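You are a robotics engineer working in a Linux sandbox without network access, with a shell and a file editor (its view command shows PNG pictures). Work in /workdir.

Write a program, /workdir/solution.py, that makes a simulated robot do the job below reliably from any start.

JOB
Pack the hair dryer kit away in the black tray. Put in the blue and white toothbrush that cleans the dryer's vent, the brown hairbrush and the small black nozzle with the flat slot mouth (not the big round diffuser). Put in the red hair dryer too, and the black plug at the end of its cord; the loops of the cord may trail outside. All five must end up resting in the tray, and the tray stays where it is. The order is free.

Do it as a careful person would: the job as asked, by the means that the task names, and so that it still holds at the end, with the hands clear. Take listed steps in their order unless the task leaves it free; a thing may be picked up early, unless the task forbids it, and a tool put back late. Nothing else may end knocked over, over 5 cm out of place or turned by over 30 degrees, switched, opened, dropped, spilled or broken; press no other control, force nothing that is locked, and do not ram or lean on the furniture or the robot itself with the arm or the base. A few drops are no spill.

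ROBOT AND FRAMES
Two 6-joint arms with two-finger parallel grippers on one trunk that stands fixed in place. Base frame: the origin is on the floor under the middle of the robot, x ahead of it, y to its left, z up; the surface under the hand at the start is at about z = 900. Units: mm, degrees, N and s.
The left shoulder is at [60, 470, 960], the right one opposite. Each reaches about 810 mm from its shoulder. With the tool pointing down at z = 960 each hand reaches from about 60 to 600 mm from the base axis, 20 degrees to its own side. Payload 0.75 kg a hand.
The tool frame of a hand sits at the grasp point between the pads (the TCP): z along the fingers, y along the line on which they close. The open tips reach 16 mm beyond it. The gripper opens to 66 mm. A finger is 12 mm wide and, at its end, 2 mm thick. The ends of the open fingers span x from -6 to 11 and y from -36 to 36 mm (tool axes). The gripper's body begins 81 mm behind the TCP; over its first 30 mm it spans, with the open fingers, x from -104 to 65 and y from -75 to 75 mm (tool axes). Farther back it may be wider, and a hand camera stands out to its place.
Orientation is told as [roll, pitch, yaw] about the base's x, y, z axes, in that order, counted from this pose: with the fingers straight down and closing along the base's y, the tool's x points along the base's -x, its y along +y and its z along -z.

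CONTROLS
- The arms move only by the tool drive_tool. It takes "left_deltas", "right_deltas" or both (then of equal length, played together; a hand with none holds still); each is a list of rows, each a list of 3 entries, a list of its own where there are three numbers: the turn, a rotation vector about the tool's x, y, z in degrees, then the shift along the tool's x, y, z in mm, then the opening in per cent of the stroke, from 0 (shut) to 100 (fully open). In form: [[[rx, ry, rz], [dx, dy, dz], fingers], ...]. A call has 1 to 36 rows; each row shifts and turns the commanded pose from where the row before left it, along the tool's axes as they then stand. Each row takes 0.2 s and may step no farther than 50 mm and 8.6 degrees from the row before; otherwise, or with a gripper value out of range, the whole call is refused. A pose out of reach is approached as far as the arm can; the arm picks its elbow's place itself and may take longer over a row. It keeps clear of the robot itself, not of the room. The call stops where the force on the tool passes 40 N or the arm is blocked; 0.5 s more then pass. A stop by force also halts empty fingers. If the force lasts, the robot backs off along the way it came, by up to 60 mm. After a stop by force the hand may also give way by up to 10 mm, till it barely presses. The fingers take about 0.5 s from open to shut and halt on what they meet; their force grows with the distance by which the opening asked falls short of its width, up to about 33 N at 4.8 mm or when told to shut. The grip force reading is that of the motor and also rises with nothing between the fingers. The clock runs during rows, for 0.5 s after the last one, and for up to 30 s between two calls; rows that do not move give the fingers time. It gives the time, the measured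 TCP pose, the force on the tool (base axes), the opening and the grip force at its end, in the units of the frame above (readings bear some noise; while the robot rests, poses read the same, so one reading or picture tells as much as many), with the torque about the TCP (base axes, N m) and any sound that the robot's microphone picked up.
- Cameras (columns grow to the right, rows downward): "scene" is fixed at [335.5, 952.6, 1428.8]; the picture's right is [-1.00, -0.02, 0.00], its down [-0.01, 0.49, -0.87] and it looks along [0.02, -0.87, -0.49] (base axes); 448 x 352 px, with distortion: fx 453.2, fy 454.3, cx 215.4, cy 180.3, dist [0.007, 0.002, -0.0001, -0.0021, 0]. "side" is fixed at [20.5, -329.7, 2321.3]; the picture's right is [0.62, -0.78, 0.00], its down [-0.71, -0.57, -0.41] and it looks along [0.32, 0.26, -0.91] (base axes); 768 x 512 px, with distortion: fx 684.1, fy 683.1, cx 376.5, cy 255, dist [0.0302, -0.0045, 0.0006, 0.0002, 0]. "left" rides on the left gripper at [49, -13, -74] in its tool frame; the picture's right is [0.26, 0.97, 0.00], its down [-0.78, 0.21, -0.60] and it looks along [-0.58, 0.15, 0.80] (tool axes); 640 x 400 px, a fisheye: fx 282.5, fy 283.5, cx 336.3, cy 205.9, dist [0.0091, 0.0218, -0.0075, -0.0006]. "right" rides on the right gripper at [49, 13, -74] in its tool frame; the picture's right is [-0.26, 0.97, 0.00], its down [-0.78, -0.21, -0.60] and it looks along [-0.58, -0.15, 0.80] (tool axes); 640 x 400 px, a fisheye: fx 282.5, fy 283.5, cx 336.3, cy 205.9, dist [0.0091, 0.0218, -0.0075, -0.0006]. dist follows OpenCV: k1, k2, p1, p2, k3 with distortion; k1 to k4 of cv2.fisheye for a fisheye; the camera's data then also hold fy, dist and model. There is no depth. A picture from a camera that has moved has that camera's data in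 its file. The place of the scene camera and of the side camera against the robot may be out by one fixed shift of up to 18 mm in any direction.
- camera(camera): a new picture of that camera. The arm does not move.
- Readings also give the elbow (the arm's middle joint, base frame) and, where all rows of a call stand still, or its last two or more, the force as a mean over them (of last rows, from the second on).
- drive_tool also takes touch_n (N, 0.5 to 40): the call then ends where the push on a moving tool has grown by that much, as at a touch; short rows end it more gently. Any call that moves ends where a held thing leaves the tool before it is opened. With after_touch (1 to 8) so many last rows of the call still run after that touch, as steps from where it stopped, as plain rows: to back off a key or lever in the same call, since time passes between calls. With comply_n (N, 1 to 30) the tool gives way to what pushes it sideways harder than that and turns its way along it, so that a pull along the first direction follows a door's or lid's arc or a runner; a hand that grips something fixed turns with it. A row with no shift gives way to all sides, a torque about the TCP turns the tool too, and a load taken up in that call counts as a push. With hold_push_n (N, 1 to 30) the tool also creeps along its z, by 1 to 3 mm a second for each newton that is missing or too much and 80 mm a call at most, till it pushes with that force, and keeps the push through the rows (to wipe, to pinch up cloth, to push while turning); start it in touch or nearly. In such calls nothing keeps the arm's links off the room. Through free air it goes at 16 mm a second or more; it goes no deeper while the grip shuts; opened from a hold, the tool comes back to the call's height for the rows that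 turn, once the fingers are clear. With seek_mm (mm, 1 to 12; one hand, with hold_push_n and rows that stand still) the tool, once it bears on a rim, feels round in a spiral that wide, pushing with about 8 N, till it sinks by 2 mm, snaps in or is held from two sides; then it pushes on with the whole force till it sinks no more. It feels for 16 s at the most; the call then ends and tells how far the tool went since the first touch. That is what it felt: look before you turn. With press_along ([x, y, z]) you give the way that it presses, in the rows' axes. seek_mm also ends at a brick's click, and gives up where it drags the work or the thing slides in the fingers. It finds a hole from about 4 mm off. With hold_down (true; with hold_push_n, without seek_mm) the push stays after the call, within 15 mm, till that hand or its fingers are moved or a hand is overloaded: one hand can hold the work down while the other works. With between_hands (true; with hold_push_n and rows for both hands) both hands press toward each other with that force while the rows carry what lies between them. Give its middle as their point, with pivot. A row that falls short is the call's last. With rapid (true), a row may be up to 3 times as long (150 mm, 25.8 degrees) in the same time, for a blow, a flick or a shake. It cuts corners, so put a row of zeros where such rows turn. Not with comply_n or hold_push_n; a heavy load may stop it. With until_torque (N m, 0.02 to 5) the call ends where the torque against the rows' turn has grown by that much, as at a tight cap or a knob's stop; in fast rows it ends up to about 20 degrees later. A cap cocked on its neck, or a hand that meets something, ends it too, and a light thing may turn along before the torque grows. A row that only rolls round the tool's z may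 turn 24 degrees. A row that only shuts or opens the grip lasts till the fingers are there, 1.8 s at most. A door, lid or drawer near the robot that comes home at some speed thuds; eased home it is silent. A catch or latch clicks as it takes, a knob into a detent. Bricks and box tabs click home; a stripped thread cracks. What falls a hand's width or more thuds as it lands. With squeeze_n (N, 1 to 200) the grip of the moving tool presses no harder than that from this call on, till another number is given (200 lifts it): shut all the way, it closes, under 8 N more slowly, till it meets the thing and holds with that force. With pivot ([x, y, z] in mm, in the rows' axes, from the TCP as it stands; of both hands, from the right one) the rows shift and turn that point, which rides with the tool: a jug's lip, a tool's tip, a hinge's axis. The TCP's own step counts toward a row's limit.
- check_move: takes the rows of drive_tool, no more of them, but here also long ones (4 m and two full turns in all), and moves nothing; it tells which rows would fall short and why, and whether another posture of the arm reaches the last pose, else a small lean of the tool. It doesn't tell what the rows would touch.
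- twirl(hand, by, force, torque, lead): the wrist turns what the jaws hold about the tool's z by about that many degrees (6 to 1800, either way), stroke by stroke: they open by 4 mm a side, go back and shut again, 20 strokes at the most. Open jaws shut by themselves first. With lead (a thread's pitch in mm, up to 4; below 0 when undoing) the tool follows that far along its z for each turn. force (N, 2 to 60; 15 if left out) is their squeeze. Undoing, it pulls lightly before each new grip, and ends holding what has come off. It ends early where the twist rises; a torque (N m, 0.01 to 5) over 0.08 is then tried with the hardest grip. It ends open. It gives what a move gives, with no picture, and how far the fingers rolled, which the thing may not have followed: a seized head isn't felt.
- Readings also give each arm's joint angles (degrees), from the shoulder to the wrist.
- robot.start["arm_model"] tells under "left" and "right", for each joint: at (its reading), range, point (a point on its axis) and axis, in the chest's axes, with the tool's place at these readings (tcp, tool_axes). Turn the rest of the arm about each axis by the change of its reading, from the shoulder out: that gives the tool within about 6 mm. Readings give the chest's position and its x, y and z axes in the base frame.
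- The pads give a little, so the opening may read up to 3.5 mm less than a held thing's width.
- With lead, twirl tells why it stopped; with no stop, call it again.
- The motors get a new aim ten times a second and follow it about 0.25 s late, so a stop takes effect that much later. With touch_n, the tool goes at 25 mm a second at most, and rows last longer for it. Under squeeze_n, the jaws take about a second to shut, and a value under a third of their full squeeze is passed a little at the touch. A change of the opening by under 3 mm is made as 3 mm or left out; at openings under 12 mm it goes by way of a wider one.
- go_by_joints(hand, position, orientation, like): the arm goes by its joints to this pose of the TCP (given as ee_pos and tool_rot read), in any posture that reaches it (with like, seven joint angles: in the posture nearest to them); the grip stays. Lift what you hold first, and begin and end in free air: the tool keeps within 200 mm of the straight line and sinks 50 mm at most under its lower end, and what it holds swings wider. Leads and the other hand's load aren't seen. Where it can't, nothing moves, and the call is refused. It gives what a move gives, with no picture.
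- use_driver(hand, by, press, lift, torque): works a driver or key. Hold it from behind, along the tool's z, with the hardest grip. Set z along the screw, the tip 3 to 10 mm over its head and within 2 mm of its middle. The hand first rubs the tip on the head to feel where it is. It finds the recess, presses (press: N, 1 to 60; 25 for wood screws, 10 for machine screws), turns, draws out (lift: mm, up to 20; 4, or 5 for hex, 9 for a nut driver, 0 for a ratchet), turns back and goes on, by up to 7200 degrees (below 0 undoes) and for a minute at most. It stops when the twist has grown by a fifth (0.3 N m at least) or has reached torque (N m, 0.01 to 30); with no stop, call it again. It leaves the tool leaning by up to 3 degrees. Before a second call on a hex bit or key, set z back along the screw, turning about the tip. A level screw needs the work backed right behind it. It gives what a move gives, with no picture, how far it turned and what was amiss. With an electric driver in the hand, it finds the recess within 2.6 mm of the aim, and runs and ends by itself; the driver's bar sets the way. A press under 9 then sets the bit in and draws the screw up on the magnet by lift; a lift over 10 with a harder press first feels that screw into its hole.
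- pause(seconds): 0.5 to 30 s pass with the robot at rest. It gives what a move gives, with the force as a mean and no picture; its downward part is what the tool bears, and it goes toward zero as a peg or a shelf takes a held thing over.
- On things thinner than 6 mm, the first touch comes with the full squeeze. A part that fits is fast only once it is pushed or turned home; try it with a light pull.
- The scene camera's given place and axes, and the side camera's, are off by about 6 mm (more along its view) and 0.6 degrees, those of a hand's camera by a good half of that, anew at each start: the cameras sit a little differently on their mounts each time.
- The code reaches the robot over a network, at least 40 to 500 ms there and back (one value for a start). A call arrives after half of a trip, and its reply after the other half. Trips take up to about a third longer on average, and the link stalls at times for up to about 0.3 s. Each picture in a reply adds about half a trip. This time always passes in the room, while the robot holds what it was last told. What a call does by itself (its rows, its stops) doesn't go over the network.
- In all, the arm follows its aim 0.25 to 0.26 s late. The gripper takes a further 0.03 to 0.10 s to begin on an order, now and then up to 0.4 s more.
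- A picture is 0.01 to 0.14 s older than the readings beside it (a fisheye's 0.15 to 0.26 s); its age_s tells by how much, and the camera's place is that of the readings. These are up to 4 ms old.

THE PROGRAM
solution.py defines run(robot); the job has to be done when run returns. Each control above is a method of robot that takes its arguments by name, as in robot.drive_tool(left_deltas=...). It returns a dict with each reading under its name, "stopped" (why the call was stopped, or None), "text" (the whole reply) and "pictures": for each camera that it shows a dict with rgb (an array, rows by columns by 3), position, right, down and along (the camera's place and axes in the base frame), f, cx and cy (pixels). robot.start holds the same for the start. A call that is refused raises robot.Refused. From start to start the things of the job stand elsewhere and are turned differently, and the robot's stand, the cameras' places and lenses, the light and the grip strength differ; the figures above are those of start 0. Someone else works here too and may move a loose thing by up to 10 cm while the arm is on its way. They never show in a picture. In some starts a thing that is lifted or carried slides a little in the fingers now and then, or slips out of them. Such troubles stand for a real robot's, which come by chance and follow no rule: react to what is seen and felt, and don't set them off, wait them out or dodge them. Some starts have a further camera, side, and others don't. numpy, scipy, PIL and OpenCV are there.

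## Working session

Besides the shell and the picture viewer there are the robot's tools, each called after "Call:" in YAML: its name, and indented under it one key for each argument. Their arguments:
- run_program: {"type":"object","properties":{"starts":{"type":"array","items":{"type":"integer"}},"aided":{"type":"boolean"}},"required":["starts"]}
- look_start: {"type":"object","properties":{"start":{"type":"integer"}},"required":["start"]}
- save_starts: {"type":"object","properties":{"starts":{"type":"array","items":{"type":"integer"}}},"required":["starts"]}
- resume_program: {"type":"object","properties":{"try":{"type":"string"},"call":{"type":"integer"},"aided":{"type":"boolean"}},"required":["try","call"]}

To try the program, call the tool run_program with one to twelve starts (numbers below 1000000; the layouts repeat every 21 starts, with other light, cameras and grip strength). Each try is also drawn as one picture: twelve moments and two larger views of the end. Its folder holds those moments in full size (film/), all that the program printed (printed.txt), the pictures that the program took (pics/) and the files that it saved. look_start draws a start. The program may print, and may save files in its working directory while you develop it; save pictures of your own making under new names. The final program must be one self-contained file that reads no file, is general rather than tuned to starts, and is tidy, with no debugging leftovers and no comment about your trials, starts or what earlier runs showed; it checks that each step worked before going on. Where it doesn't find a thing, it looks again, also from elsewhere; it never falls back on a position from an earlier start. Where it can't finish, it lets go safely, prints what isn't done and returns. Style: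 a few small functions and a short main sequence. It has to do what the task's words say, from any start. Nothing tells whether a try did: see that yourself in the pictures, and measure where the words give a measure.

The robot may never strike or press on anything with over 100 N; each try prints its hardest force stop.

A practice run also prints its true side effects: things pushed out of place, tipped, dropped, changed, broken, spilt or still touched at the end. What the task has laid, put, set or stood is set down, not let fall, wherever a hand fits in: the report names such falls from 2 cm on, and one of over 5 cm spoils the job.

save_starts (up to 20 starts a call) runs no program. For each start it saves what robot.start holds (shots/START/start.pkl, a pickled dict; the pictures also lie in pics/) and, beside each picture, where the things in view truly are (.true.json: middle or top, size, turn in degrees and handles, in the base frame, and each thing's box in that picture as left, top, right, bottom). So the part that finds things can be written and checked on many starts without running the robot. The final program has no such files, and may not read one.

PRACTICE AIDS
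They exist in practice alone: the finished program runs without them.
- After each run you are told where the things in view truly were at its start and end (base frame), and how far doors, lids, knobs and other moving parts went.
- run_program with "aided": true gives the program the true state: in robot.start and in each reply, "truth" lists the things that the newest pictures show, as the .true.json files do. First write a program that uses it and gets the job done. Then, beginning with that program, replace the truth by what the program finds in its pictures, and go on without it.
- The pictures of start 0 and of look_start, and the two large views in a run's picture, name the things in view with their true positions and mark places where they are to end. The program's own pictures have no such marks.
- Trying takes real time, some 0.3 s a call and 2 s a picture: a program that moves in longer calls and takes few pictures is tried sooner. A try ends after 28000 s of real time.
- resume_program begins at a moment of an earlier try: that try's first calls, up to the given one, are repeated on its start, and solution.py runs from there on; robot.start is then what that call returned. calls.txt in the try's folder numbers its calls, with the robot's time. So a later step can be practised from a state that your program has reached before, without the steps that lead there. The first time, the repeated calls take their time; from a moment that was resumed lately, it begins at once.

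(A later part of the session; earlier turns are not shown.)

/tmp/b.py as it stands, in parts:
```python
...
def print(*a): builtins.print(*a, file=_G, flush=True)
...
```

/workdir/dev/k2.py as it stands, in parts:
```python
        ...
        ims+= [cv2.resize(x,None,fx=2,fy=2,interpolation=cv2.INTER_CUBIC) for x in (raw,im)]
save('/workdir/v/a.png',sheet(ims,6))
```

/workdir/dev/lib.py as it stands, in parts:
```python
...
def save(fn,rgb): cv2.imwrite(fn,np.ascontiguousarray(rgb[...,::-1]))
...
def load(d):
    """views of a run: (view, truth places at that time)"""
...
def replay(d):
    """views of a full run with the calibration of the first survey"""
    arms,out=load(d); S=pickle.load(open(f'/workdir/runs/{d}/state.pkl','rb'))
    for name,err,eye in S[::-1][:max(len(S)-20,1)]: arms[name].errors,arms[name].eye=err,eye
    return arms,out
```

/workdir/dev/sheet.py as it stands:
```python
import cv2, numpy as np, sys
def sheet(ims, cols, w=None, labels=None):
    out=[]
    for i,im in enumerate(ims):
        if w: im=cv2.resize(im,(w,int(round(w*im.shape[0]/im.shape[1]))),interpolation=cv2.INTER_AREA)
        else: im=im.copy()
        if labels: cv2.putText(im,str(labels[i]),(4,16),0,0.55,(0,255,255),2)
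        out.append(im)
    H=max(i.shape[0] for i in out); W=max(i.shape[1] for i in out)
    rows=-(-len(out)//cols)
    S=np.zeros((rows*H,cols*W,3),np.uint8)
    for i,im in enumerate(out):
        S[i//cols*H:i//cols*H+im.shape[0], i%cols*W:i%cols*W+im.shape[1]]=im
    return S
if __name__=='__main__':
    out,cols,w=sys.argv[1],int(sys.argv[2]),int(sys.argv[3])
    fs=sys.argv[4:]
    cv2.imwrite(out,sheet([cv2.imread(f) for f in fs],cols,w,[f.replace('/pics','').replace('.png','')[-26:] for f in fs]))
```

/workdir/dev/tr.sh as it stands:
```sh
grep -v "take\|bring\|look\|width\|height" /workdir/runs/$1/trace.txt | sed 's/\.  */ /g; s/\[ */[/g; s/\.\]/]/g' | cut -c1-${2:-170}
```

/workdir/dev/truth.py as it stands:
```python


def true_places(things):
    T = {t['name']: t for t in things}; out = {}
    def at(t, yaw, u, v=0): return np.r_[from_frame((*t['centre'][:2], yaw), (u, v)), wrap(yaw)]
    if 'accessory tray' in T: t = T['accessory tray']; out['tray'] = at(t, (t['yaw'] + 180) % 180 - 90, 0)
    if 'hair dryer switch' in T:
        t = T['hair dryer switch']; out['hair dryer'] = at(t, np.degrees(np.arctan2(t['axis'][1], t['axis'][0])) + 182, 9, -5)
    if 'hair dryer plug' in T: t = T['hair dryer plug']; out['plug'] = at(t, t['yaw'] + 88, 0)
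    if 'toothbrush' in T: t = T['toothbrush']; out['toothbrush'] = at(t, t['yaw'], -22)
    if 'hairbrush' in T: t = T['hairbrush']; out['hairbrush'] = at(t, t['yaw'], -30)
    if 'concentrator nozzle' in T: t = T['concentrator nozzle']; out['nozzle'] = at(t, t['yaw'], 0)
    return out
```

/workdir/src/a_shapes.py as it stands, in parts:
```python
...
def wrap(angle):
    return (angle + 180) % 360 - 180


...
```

View /workdir/runs/012_start51/film.png

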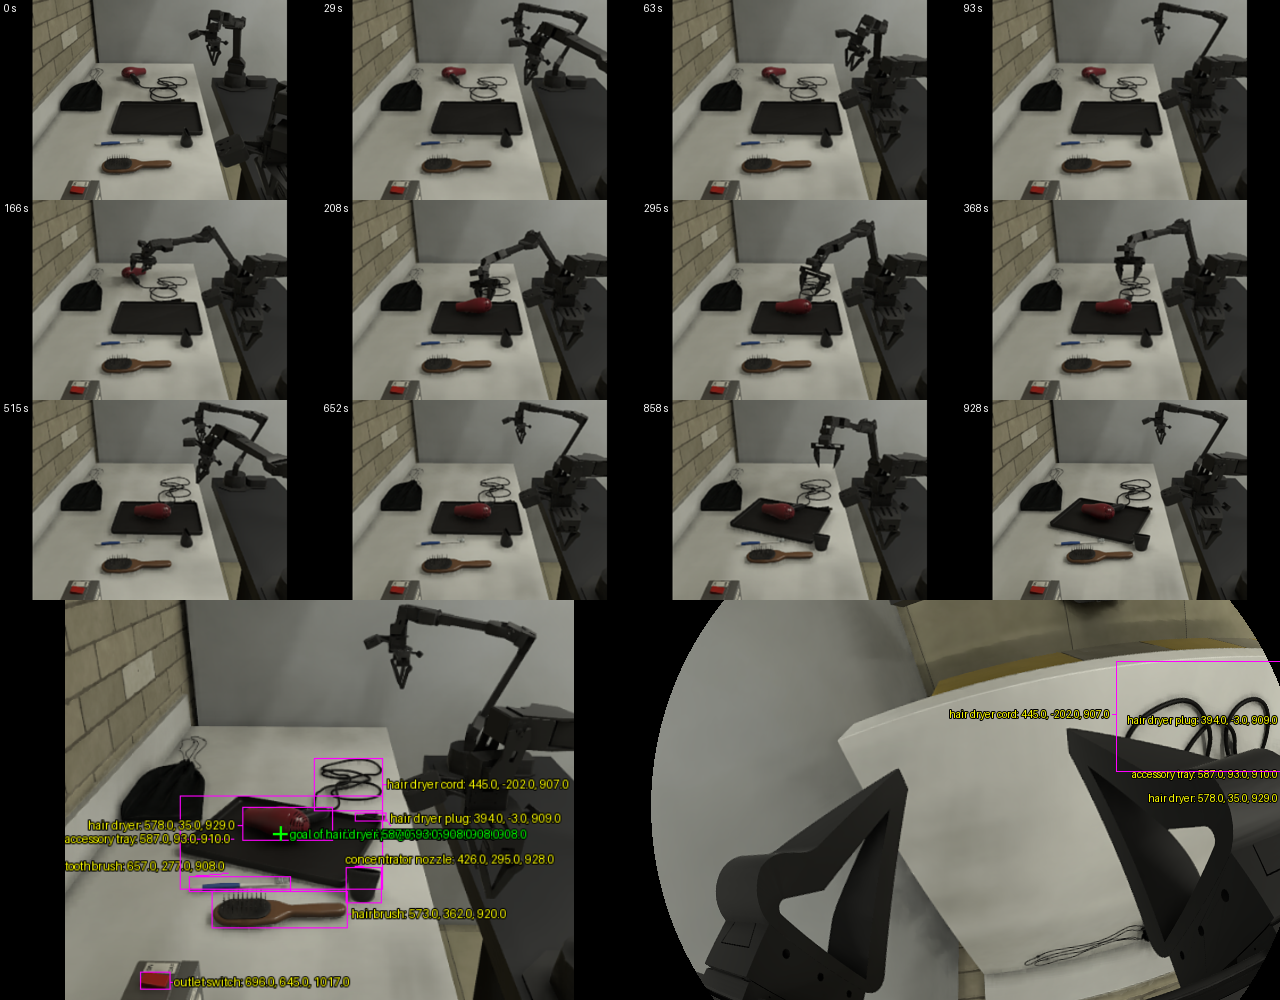

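```bash
cd /workdir; grep -n -A26 "PLAN plug right 24.0" runs/012_start51/trace.txt | cut -c1-150 | grep "take\|width\|height\|bring"; bash dev/tr.sh 012_start46 | tail -n +7;  bash dev/tr.sh 012_start53 | tail -n +7; grep height runs/012_start46/trace.txt runs/012_start53/trace.txt
```

```text
193-   take 32 [-1.5  0.5  1.5 -0.1 -0.3  0.1]
194-   take 18 [ 1.  -0.8  0.3  0.2 -0.1 -0. ]
195-   take 7 [ 0.5 -0.8  2.1  0.   0.2  0.1]
196-   take 0 [0.6 2.4 0.5 0.  0.2 0.2]
197-   width 29.6
198-   height 35.9
199-   bring [384.8 -66.4 938.1] [ -1.3  -3.  -10.5  -0.1  -1.2  -1.5] 29.4
200-   bring [384.8 -66.4 959. ] [ 0.2 -1.8 -4.5 -0.2 -0.6 -0.1] 29.1
201-   bring [394.9 -42.4 959. ] [-2.4  1.   8.5  1.   0.8  0.3] 28.6
202-   bring [402.9 -19.4 959. ] [ 1.3 -0.1  1.4  0.3  0.1  0.1] 28.6
203-   bring [408.7   2.9 959. ] [ 0.1  0.8 -0.5  0.5  0.1 -0.3] 28.3
204-   bring [408.7   2.9 948. ] [  -0.8    1.4   -0.8 -359.9   -0.     0. ] 28.3
205-   bring [408.7   2.9 938. ] [  -0.8    1.1    0.5 -359.8    0.1    0.3] 28.3
206-   bring [408.7   2.9 932. ] [  -1.2    0.6    0.3 -360.1   -0.1   -0.2] 28.3
207-   bring [408.7   2.9 928. ] [  -0.2    0.8   -0.6 -360.    -0.1    0.2] 28.3
PLAN hair dryer right 42.7 grasp [0 30 0 30 16] goal [466.6  36.5  60.6] [-100 -40 60.6]
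   note hair dryer 0.61 [673 -364 -60] 0.13 [661 -342 118] TRUE [670 -361 -59]
   note hair dryer 0.45 [671 -362 -60] 0.12 [666 -346 112] TRUE [670 -361 -59]
   tray [0.2 -0.5  0 ] 297 [0.2 -0.5  0 ] 297 TRUE [567 79 1]
   note hair dryer 0.50 [469 38 60] 0.10 [468 17 -104] TRUE [474 36 63]
PLAN plug right 33.7 grasp [0 22.3 180 35 8 ] goal [517.1 -13 190.6] [-50 -90 190.6]
   note plug 0.87 [369 -83 -166] 0.38 [360 -89 40] TRUE [370 -83 -168]
TROUBLE the plug is not where it was
PLAN plug right 22.7 grasp [0 22.3 180 35 8 ] goal [517.1 -13 190.6] [-50 -90 190.6]
   note plug 0.79 [368 -84 -166] 0.30 [338 -95 26] 0.14 [418 -36 -120] TRUE [370 -83 -168]
   note plug 0.74 [367 -84 -166] 0.37 [336 -94 18] 0.11 [413 -42 -160] TRUE [370 -83 -168]
   tray [0.7 -1.1 -0.1] 306 [0.7 -1.1 -0.1] 306 TRUE [567 79 1]
   note plug 0.44 [458 -49 168] 0.33 [469 -49 10] 0.28 [477 -18 12] TRUE [517 -7 -173]
PLAN hairbrush left 14.2 grasp [0 24.4  0 20 -8 ] goal [565.6 137.5 340.6] [-0 60 340.6]
   note hairbrush 0.73 [509 535 -106] 0.25 [516 554 84] TRUE [509 527 -106]
   note hairbrush 0.71 [509 536 -106] 0.27 [514 556 84] TRUE [509 527 -106]
   tray [0 0.9 0.2] 293 [0 0.9 0.2] 293 TRUE [567 79 1]
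   note hairbrush 0.70 [562 135 -18] 0.32 [534 142 164] 0.24 [642 204 -170] TRUE [573 132 -17]
PLAN toothbrush left 13.1 grasp [-25 20.5   0 20 -8 ] goal [605.1 177.9   0.6] [40 100 0.6]
   note toothbrush 0.72 [550 268 26] 0.66 [538 262 -154] 0.24 [630 186 146] TRUE [555 270 27]
   note toothbrush 0.76 [550 268 26] 0.66 [538 262 -154] 0.22 [502 172 124] TRUE [555 270 27]
   tray [0.4 0.6 0.1] 287 [0.4 0.6 0.1] 287 TRUE [567 79 1]
   note toothbrush 0.93 [603 178 4] 0.72 [588 176 -176] 0.23 [578 221 0] TRUE [610 178 3]
PLAN nozzle left 10.9 grasp [0 20.5 -25 0 4 ] goal [435.4 156.2   0.6] [-130 80 0.6]
   note nozzle 0.70 [415 274 -178] 0.69 [416 274 4] 0.31 [524 182 162] TRUE [419 275 0]
   note nozzle 0.67 [415 274 4] 0.67 [415 274 -176] 0.27 [522 182 160] TRUE [419 275 0]
   tray [-1.3  0.1 -0.1] 330 [-1.3  0.1 -0.1] 330 TRUE [567 79 1]
   note nozzle 0.36 [434 145 2] 0.35 [434 146 178] 0.20 [390 186 10] TRUE [439 152 -3]
   tray [-0.1  0.4 -0 ] 708 [-0.1  0.4 -0 ] 708 TRUE [567 79 1]
   note hair dryer 0.08 [474 -21 -6] 0.06 [486 17 -176] TRUE [576 11 38]
   note plug 0.27 [500 -20 2] 0.24 [493 -28 -176] TRUE [488 -35 -179]
   note hairbrush 0.70 [564 134 -16] 0.35 [536 145 158] TRUE [573 132 -17]
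   note toothbrush 0.95 [605 179 4] 0.75 [587 177 -176] 0.22 [582 220 0] TRUE [610 178 3]
   note nozzle 0.28 [442 156 -180] 0.28 [442 156 -2] TRUE [439 152 -3]
survey [566.2  78.5   0.6] 2209 TRUE [567 79 1] [-0.9  0 0.2  2.2  0.5 -4 0.2  0 -0.6] [53.4 -14.5 -81.4] [-0.6  0.2 -0 1 1.3 -0.4  0.2  0.2  0.5] [55 14.6 -76.4]
   note hair dryer 0.59 [575 5 40] 0.33 [706 21 -172] 0.33 [706 20 -172] TRUE [576 11 38]
   tray [-0.4 -0 -0.1] 687 [-0.4 -0 -0.1] 687 TRUE [567 79 1]
   note hair dryer 0.42 [574 4 40] 0.05 [604 10 -124] TRUE [576 11 38]
   note plug 0.28 [479 -49 -12] 0.26 [494 -51 166] 0.25 [501 -20 0] TRUE [488 -35 -179]
   note hairbrush 0.70 [563 135 -16] 0.35 [535 145 160] TRUE [573 132 -17]
   note toothbrush 0.95 [605 179 4] 0.74 [587 177 -176] 0.17 [574 208 172] TRUE [610 178 3]
   note nozzle 0.28 [441 156 -2] 0.28 [441 156 -180] TRUE [439 152 -3]
PLAN hair dryer right 40.4 grasp [0 30 0 35 16] goal [460.1  44.6  60.9] [10 -90 60.9]
   note hair dryer 0.55 [681 -326 -62] 0.12 [670 -304 120] TRUE [670 -311 -59]
   note hair dryer 0.46 [678 -319 -58] 0.13 [672 -308 114] TRUE [670 -311 -59]
   note hair dryer 0.43 [678 -322 -62] 0.12 [674 -308 114] TRUE [670 -311 -59]
   tray [-1.9 -3.5 -1.1] 157 [-1.9 -3.5 -1.1] 157 TRUE [447 137 1]
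   note hair dryer 0.52 [461 47 62] 0.22 [503 10 54] 0.12 [432 47 -140] TRUE [461 45 65]
PLAN hair dryer left 6.7 grasp [0 25.2   0 -5 -12 ] goal [489.1 115.1  85.9] [40 -20 85.9]
   note hair dryer 0.40 [459 41 60] 0.19 [453 18 -116] 0.18 [457 9 -122] TRUE [461 45 65]
   note hair dryer 0.39 [466 37 68] 0.20 [456 8 -116] 0.19 [456 11 -116] TRUE [461 45 65]
   note hair dryer 0.41 [466 38 68] 0.18 [454 7 -110] 0.16 [461 23 -96] TRUE [461 45 65]
   tray [-0.5  0.9  0.3] 256 [-0.5  0.9  0.3] 256 TRUE [447 137 1]
   note hair dryer 0.40 [495 114 80] 0.15 [492 84 -90] TRUE [489 120 80]
PLAN plug right 8.5 grasp [0 20.2   0 0 -12 ] goal [330 52.6 140.9] [-120 -80 140.9]
   note plug 0.47 [340 -22 -166] 0.28 [346 -20 26] TRUE [334 -17 -173]
TROUBLE the plug is not where it was
survey [447.9 133.3   0.8] 1919 TRUE [447 137 1] [-0.5  0.3 -0.2  2.3 -0.3 -3.2 -0.2 -0.2 -0.1] [44.1 -11.7 -65.9] [0.1 -0.5  1 -1.6  0.2  1.9  0 -0.2 -0.1] [52.2  15.4 -
   note plug 0.63 [338 -20 -170] 0.43 [496 -132 64] 0.40 [678 644 168] TRUE [334 -17 -173]
PLAN plug left 114.6 grasp [0 19.2 180 10 -4 ] goal [338.9  51.9 140.8] [-110 -80 140.8]
   note plug 0.68 [338 -20 -172] 0.27 [344 -17 30] 0.09 [290 30 -72] TRUE [334 -17 -173]
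   note plug 0.69 [338 -20 -172] 0.29 [368 -8 30] 0.04 [289 30 -62] TRUE [334 -17 -173]
   tray [2.3  0.9 -0.2] 354 [2.3  0.9 -0.2] 354 TRUE [449 138 1]
   note plug 0.77 [340 -21 -170] 0.23 [348 -20 30] 0.09 [290 34 -74] TRUE [336 -20 -172]
TROUBLE the fingers met something over the plug
PLAN plug left 114.7 grasp [0 19.8 180 5 -8 ] goal [338.9  51.9 140.8] [-110 -80 140.8]
   note plug 0.76 [340 -21 -170] 0.24 [349 -20 30] 0.11 [290 80 -74] TRUE [336 -20 -172]
   note plug 0.79 [340 -21 -170] 0.25 [347 -19 30] 0.11 [291 83 -76] TRUE [336 -20 -172]
   tray [1.1  0.6 -0 ] 306 [1.1  0.6 -0 ] 306 TRUE [449 138 1]
   note plug 0.37 [294 3 164] 0.27 [323 3 10] 0.25 [330 35 150] TRUE [328 20 173]
PLAN hairbrush left 2.7 grasp [0 18 0 0 0] goal [337.6 151.9 300.8] [-110 20 300.8]
   note hairbrush 0.74 [368 460 22] 0.28 [342 448 -156] TRUE [369 464 23]
   note hairbrush 0.79 [372 462 22] 0.30 [340 448 -156] TRUE [369 464 23]
   tray [1.4  0.8 -0.1] 325 [1.4  0.8 -0.1] 325 TRUE [449 138 1]
   note hairbrush 0.70 [335 158 -60] 0.37 [272 187 30] 0.28 [325 175 110] TRUE [337 155 -58]
PLAN toothbrush left 10.7 grasp [-25 20 0 15 -8] goal [476.6 233.7   0.8] [30 100 0.8]
   note toothbrush 0.69 [608 320 -12] 0.63 [593 324 170] 0.23 [516 194 -96] TRUE [609 324 -11]
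   note toothbrush 0.80 [674 360 -8] 0.74 [662 361 174] 0.25 [600 242 -80] TRUE [673 363 -8]
TROUBLE the toothbrush is not where it was
PLAN toothbrush left 11.6 grasp [-25 20.5   0 20 -8 ] goal [476.6 233.7   0.8] [30 100 0.8]
   note toothbrush 0.69 [672 360 -10] 0.63 [658 362 172] TRUE [673 363 -8]
   note toothbrush 0.73 [673 360 -10] 0.63 [660 362 172] TRUE [673 363 -8]
   tray [4.2  1.2 -0 ] 312 [4.2  1.2 -0 ] 312 TRUE [449 138 1]
   note toothbrush 0.95 [478 232 2] 0.71 [463 231 -178] 0.25 [509 278 0] TRUE [480 234 2]
PLAN nozzle left 0.6 grasp [0 19 180 0 0] goal [397.2 182.6 210.8] [-50 50 210.8]
   note nozzle 0.67 [448 324 102] 0.67 [448 324 -78] 0.06 [340 226 20] TRUE [444 331 -83]
   note nozzle 0.72 [448 324 102] 0.71 [448 323 -76] 0.12 [332 218 -170] TRUE [444 331 -83]
   tray [3.9  1.3 -0.1] 321 [3.9  1.3 -0.1] 321 TRUE [449 138 1]
   note nozzle 0.38 [405 184 28] 0.35 [404 176 -138] TRUE [400 189 -152]
   tray [2.2  0.4 -0.1] 651 [2.2  0.4 -0.1] 651 TRUE [449 138 1]
   note hair dryer 0.73 [491 113 78] 0.07 [493 94 -120] TRUE [489 120 77]
   note plug 0.35 [343 32 -4] 0.35 [332 2 162] 0.32 [334 34 152] TRUE [328 20 173]
   note hairbrush 0.61 [335 158 -58] 0.35 [323 184 116] TRUE [337 155 -58]
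   note toothbrush 0.90 [479 231 2] 0.68 [463 231 -178] 0.18 [521 262 -162] TRUE [480 234 2]
   note nozzle 0.29 [402 191 -152] 0.28 [398 189 28] TRUE [400 189 -152]
runs/012_start46/trace.txt:   height 35.4
runs/012_start46/trace.txt:   height 49.1
runs/012_start46/trace.txt:   height 35.0
runs/012_start46/trace.txt:   height 33.7
runs/012_start46/trace.txt:   height 38.4
runs/012_start53/trace.txt:   height 40.1
runs/012_start53/trace.txt:   height 31.1
runs/012_start53/trace.txt:   height 34.8
runs/012_start53/trace.txt:   height 93.1
runs/012_start53/trace.txt:   height 38.2
runs/012_start53/trace.txt:   height 36.9
```

```bash
cd /workdir/dev; cat > r3.py <<'EOF'
from lib import *
ims=[];lab=[]
for spec in sys.argv[1:]:
    d,ids=spec.split(':'); arms,out=replay(d)
    for i in map(int,ids.split(',')):
        ims.append(np.uint8(255*(out[i][0].picture['rgb']/255.)**.7)); lab.append(f'{d[4:]} {i}')
save('/workdir/v/a.png',sheet(ims,3,500,lab))
EOF
grep "look\|PLAN" ../runs/012_start51/trace.txt | sed -n '1,8p;48,58p' | cut -c1-80; python r3.py 012_start51:10,23,24,55,56,57 012_start46:10,23 012_start53:23
```

```text
PLAN hair dryer right 30.7 grasp [ 0. 30.  0. 35. 16.] goal [498.6  -6.1  65.3] 
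   look 20 call 67 right [ 631.2 -312.7 1021.5  -59.9   35.6   15.4]
   look 21 call 70 right [ 655.7 -338.7  978.3  -59.9   34.8   15.8]
   look 22 call 73 right [ 651.5 -334.6  977.4  -56.4   34.8   15.5]
   look 23 call 100 right [ 496.1  -74.  1026.1   65.7   35.2   15.9]
   look 24 call 103 right [ 313.4  -31.5 1113.2   10.    20.7   -0.6]
PLAN hair dryer right 28.7 grasp [ 0.  22.1  0.  35.   0. ] goal [508.3  44.   6
   look 25 call 106 right [ 471.7  -62.6 1023.5   66.    35.1    0.4]
   look 51 call 206 right [ 314.1  -30.4 1110.1   10.2   20.6   -0.2]
PLAN plug right 22.1 grasp [  0.   21.9   0.   10.  -12. ] goal [418.4  13.5 110
   look 52 call 209 right [ 445.8 -118.  1025.2 -178.3   10.4  -12.4]
   look 53 call 214 left [ 248.8  377.7 1170.6    0.1    5.3    0.8]
   look 54 call 217 left [ 300.6  380.8 1169.2   -0.2   27.9   -0.2]
   look 55 call 220 left [ 453.   369.5 1119.1   -0.2   31.8    0. ]
   look 56 call 223 left [ 400.   258.4 1118.8   90.2    0.2   -0. ]
   look 57 call 226 left [ 328.2  150.8 1117.4  -10.    15.     0.8]
   look 58 call 230 right [ 249.5 -378.5 1173.1   -0.2    5.5   -0.6]
   look 59 call 233 right [ 300.6 -380.1 1167.2    0.2   27.4    0.3]
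   look 60 call 236 right [ 449.  -369.9 1122.3   -0.1   32.1   -0. ]
```

View /workdir/v/a.png

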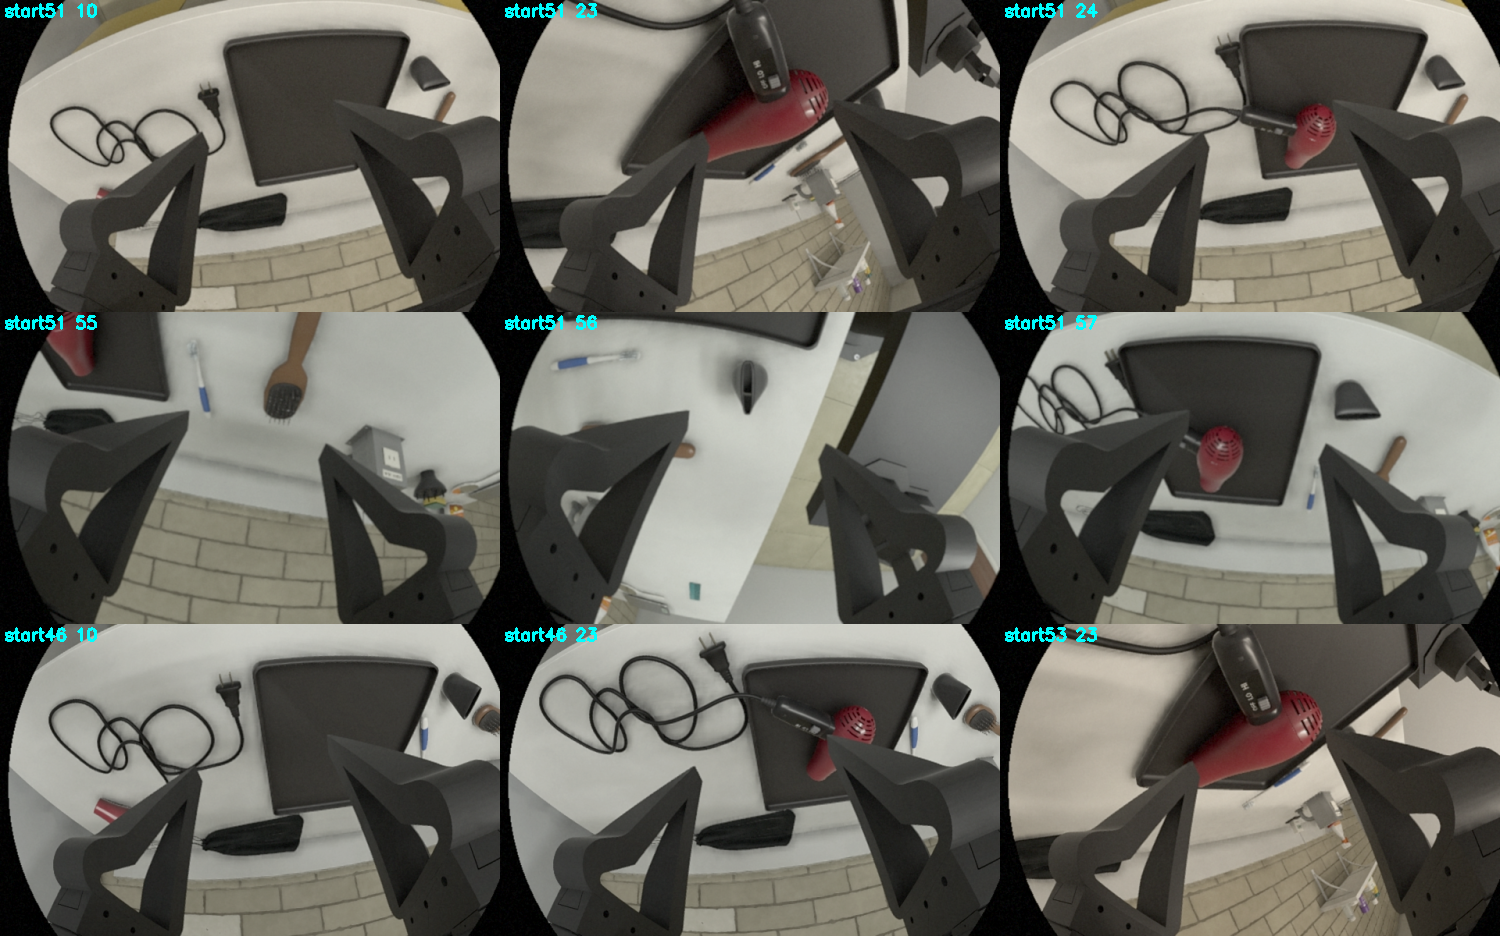

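```bash
cd /workdir/dev; cat > mv.py <<'EOF'
"""when did things move (truth in every reply)"""
from lib import *
for d in sys.argv[1:]:
    L=pickle.load(open(f'/workdir/runs/{d}/log.pkl','rb')); last={}; print(d)
    for i,e in enumerate(L):
        r=e[-1]
        if 'truth' not in r or not (r.get('pictures')): continue
        P=true_places(r['truth'])
        for k,p in P.items():
            if k in last and (np.linalg.norm(p[:2]-last[k][1][:2])>6 or abs(wrap(p[2]-last[k][1][2]))>6): print('  call',last[k][0],'->',i,k,last[k][1],'->',p)
            last[k]=(i,p)
EOF
python mv.py 012_start46 012_start53 011_start6; grep -n "PLAN\|look" ../runs/012_start46/trace.txt | sed -n 1,32p | cut -c1-100; for d in ../runs/009_*; do echo $d; ls $d; head -c 900 $d/printed.txt; done
```

```text
012_start46
  call 70 -> 97 hair dryer [ 670.4 -361.3  -58.8] -> [473.6  35.7  62.6]
  call 70 -> 97 plug [ 426.  -90. -180.] -> [ 370.  -83. -168.]
  call 109 -> 128 hair dryer [473.6  35.7  62.6] -> [573.2  93.3  74.5]
  call 109 -> 128 plug [ 370.  -83. -168.] -> [ 517.   -7. -173.]
  call 131 -> 163 hair dryer [573.2  93.3  74.5] -> [576.2  10.7  38.4]
  call 138 -> 163 plug [ 517.   -7. -173.] -> [ 488.  -35. -179.]
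  call 138 -> 163 hairbrush [ 509.3  526.8 -106. ] -> [573.3 131.8 -17. ]
  call 172 -> 192 toothbrush [555.4 270.   27. ] -> [610.  177.8   3. ]
  call 201 -> 220 nozzle [419. 275.   0.] -> [439. 152.  -3.]
012_start53
  call 73 -> 100 hair dryer [ 670.4 -311.3  -58.8] -> [461.3  45.1  65.2]
  call 73 -> 100 plug [ 426.  -40. -180.] -> [ 334.  -15. -171.]
  call 113 -> 132 hair dryer [461.3  45.1  65.2] -> [488.5 120.   79.8]
  call 229 -> 249 plug [ 336.  -20. -172.] -> [328.  20. 173.]
  call 258 -> 282 hairbrush [369.4 464.3  23. ] -> [337.1 155.4 -58. ]
  call 288 -> 291 toothbrush [609.4 324.2 -11. ] -> [673.2 363.1  -8. ]
  call 298 -> 318 toothbrush [673.2 363.1  -8. ] -> [480.  234.2   2. ]
  call 327 -> 349 nozzle [444. 331. -83.] -> [ 400.  189. -152.]
011_start6
  call 70 -> 97 hair dryer [ 670.4 -311.3  -58.8] -> [480.3  34.1  65.2]
  call 70 -> 97 plug [ 426.  -40. -180.] -> [ 340.  -18. -174.]
  call 110 -> 129 hair dryer [480.3  34.1  65.2] -> [516.8  97.4  60.5]
  call 110 -> 129 plug [ 340.  -18. -174.] -> [ 345.  -43. -159.]
  call 206 -> 228 hair dryer [516.8  97.4  60.5] -> [527.8  92.8  70.1]
  call 206 -> 228 plug [ 345.  -43. -159.] -> [420.  43. 159.]
  call 238 -> 265 hairbrush [458. 468. 150.] -> [538.6 219.7 -11. ]
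  call 274 -> 296 toothbrush [563.9 346.1 -16. ] -> [432.6 164.7 -81. ]
  call 305 -> 331 nozzle [372. 344.   4.] -> [405. 104. 150.]
7:PLAN hair dryer right 42.7 grasp [ 0. 30.  0. 30. 16.] goal [466.6  36.5  60.6] [-100.   -40.    6
8:   look 20 call 67 right [ 623.1 -326.8 1022.2  -61.9   30.5   15.6]
10:   look 21 call 70 right [ 643.7 -345.   982.1  -60.1   29.9   15.9]
34:   look 22 call 97 right [ 460.8  -20.4 1031.    60.9   30.7   16.1]
35:   look 23 call 100 right [ 340.2  -44.8 1109.7    9.9   20.6   -0.2]
38:PLAN plug right 33.7 grasp [  0.   22.3 180.   35.    8. ] goal [517.1 -13.  190.6] [-50.  -90.  
39:   look 24 call 103 right [ 354.8 -108.4 1023.8    2.1   34.8    8. ]
42:PLAN plug right 22.7 grasp [  0.   22.3 180.   35.    8. ] goal [517.1 -13.  190.6] [-50.  -90.  
43:   look 25 call 106 right [ 302.4 -114.9 1026.6   13.9   35.4    8.3]
45:   look 26 call 109 right [333.6 -99.8 975.9  13.9  34.9   7.8]
61:   look 27 call 128 right [ 450.   -39.9 1027.3   10.3   35.     8.1]
62:   look 28 call 131 right [ 342.8  -44.8 1111.3   10.3   20.7   -0.1]
65:PLAN hairbrush left 14.2 grasp [ 0.  24.4  0.  20.  -8. ] goal [565.6 137.5 340.6] [ -0.   60.  3
66:   look 29 call 135 left [ 523.9  559.8 1024.4 -105.5   19.9   -8.3]
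68:   look 30 call 138 left [ 524.6  552.3  979.6 -106.4   20.6   -8.3]
90:   look 31 call 163 left [ 536.1  163.7 1029.6  -18.5   19.4   -8.4]
91:   look 32 call 166 left [ 394.7   97.1 1108.8  -10.2   20.4    0.7]
94:PLAN toothbrush left 13.1 grasp [-25.   20.5   0.   20.   -8. ] goal [605.1 177.9   0.6] [ 40.  1
95:   look 33 call 169 left [ 486.9  252.7 1021.2   26.2   19.2   -8.1]
97:   look 34 call 172 left [503.6 253.9 985.1  26.   20.2  -8.4]
114:   look 35 call 192 left [ 543.   194.  1029.6    1.    19.9   -8.1]
115:   look 36 call 195 left [ 395.1   98.4 1108.4   -9.8   20.2    0.5]
118:PLAN nozzle left 10.9 grasp [  0.   20.5 -25.    0.    4. ] goal [435.4 156.2   0.6] [-130.    8
119:   look 37 call 198 left [ 414.1  265.7 1023.9  -23.2   -0.1    3.5]
121:   look 38 call 201 left [413.1 269.8 988.3 -22.9   0.2   3.9]
137:   look 39 call 220 left [ 432.   148.1 1025.2  -24.6   -0.5    4.3]
138:   look 40 call 223 left [ 396.8   97.7 1107.6   -9.7   19.7    0.3]
141:   look 41 call 226 left [ 396.3   96.9 1109.   -10.    20.     0.2]
142:   look 42 call 229 left [ 457.3  156.3 1093.7  -75.2   12.7   -0.1]
143:   look 43 call 232 left [ 475.   166.6 1077.2 -129.8   -0.3    9.4]
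144:   look 44 call 235 left [ 526.3  205.8 1088.3  -30.3   25.1   -0.6]
151:   look 45 call 238 left [ 246.1  382.4 1172.1    0.2    6.2   -0.9]
../runs/009_start0
calls.txt
film
film.png
log.pkl
pics
printed.txt
solution.py
trace.txt
../runs/009_start2
calls.txt
film
film.png
log.pkl
pics
printed.txt
solution.py
trace.txt
../runs/009_start5
calls.txt
film
film.png
log.pkl
pics
printed.txt
solution.py
trace.txt
../runs/009_start8
calls.txt
film
film.png
log.pkl
pics
printed.txt
solution.py
trace.txt
```

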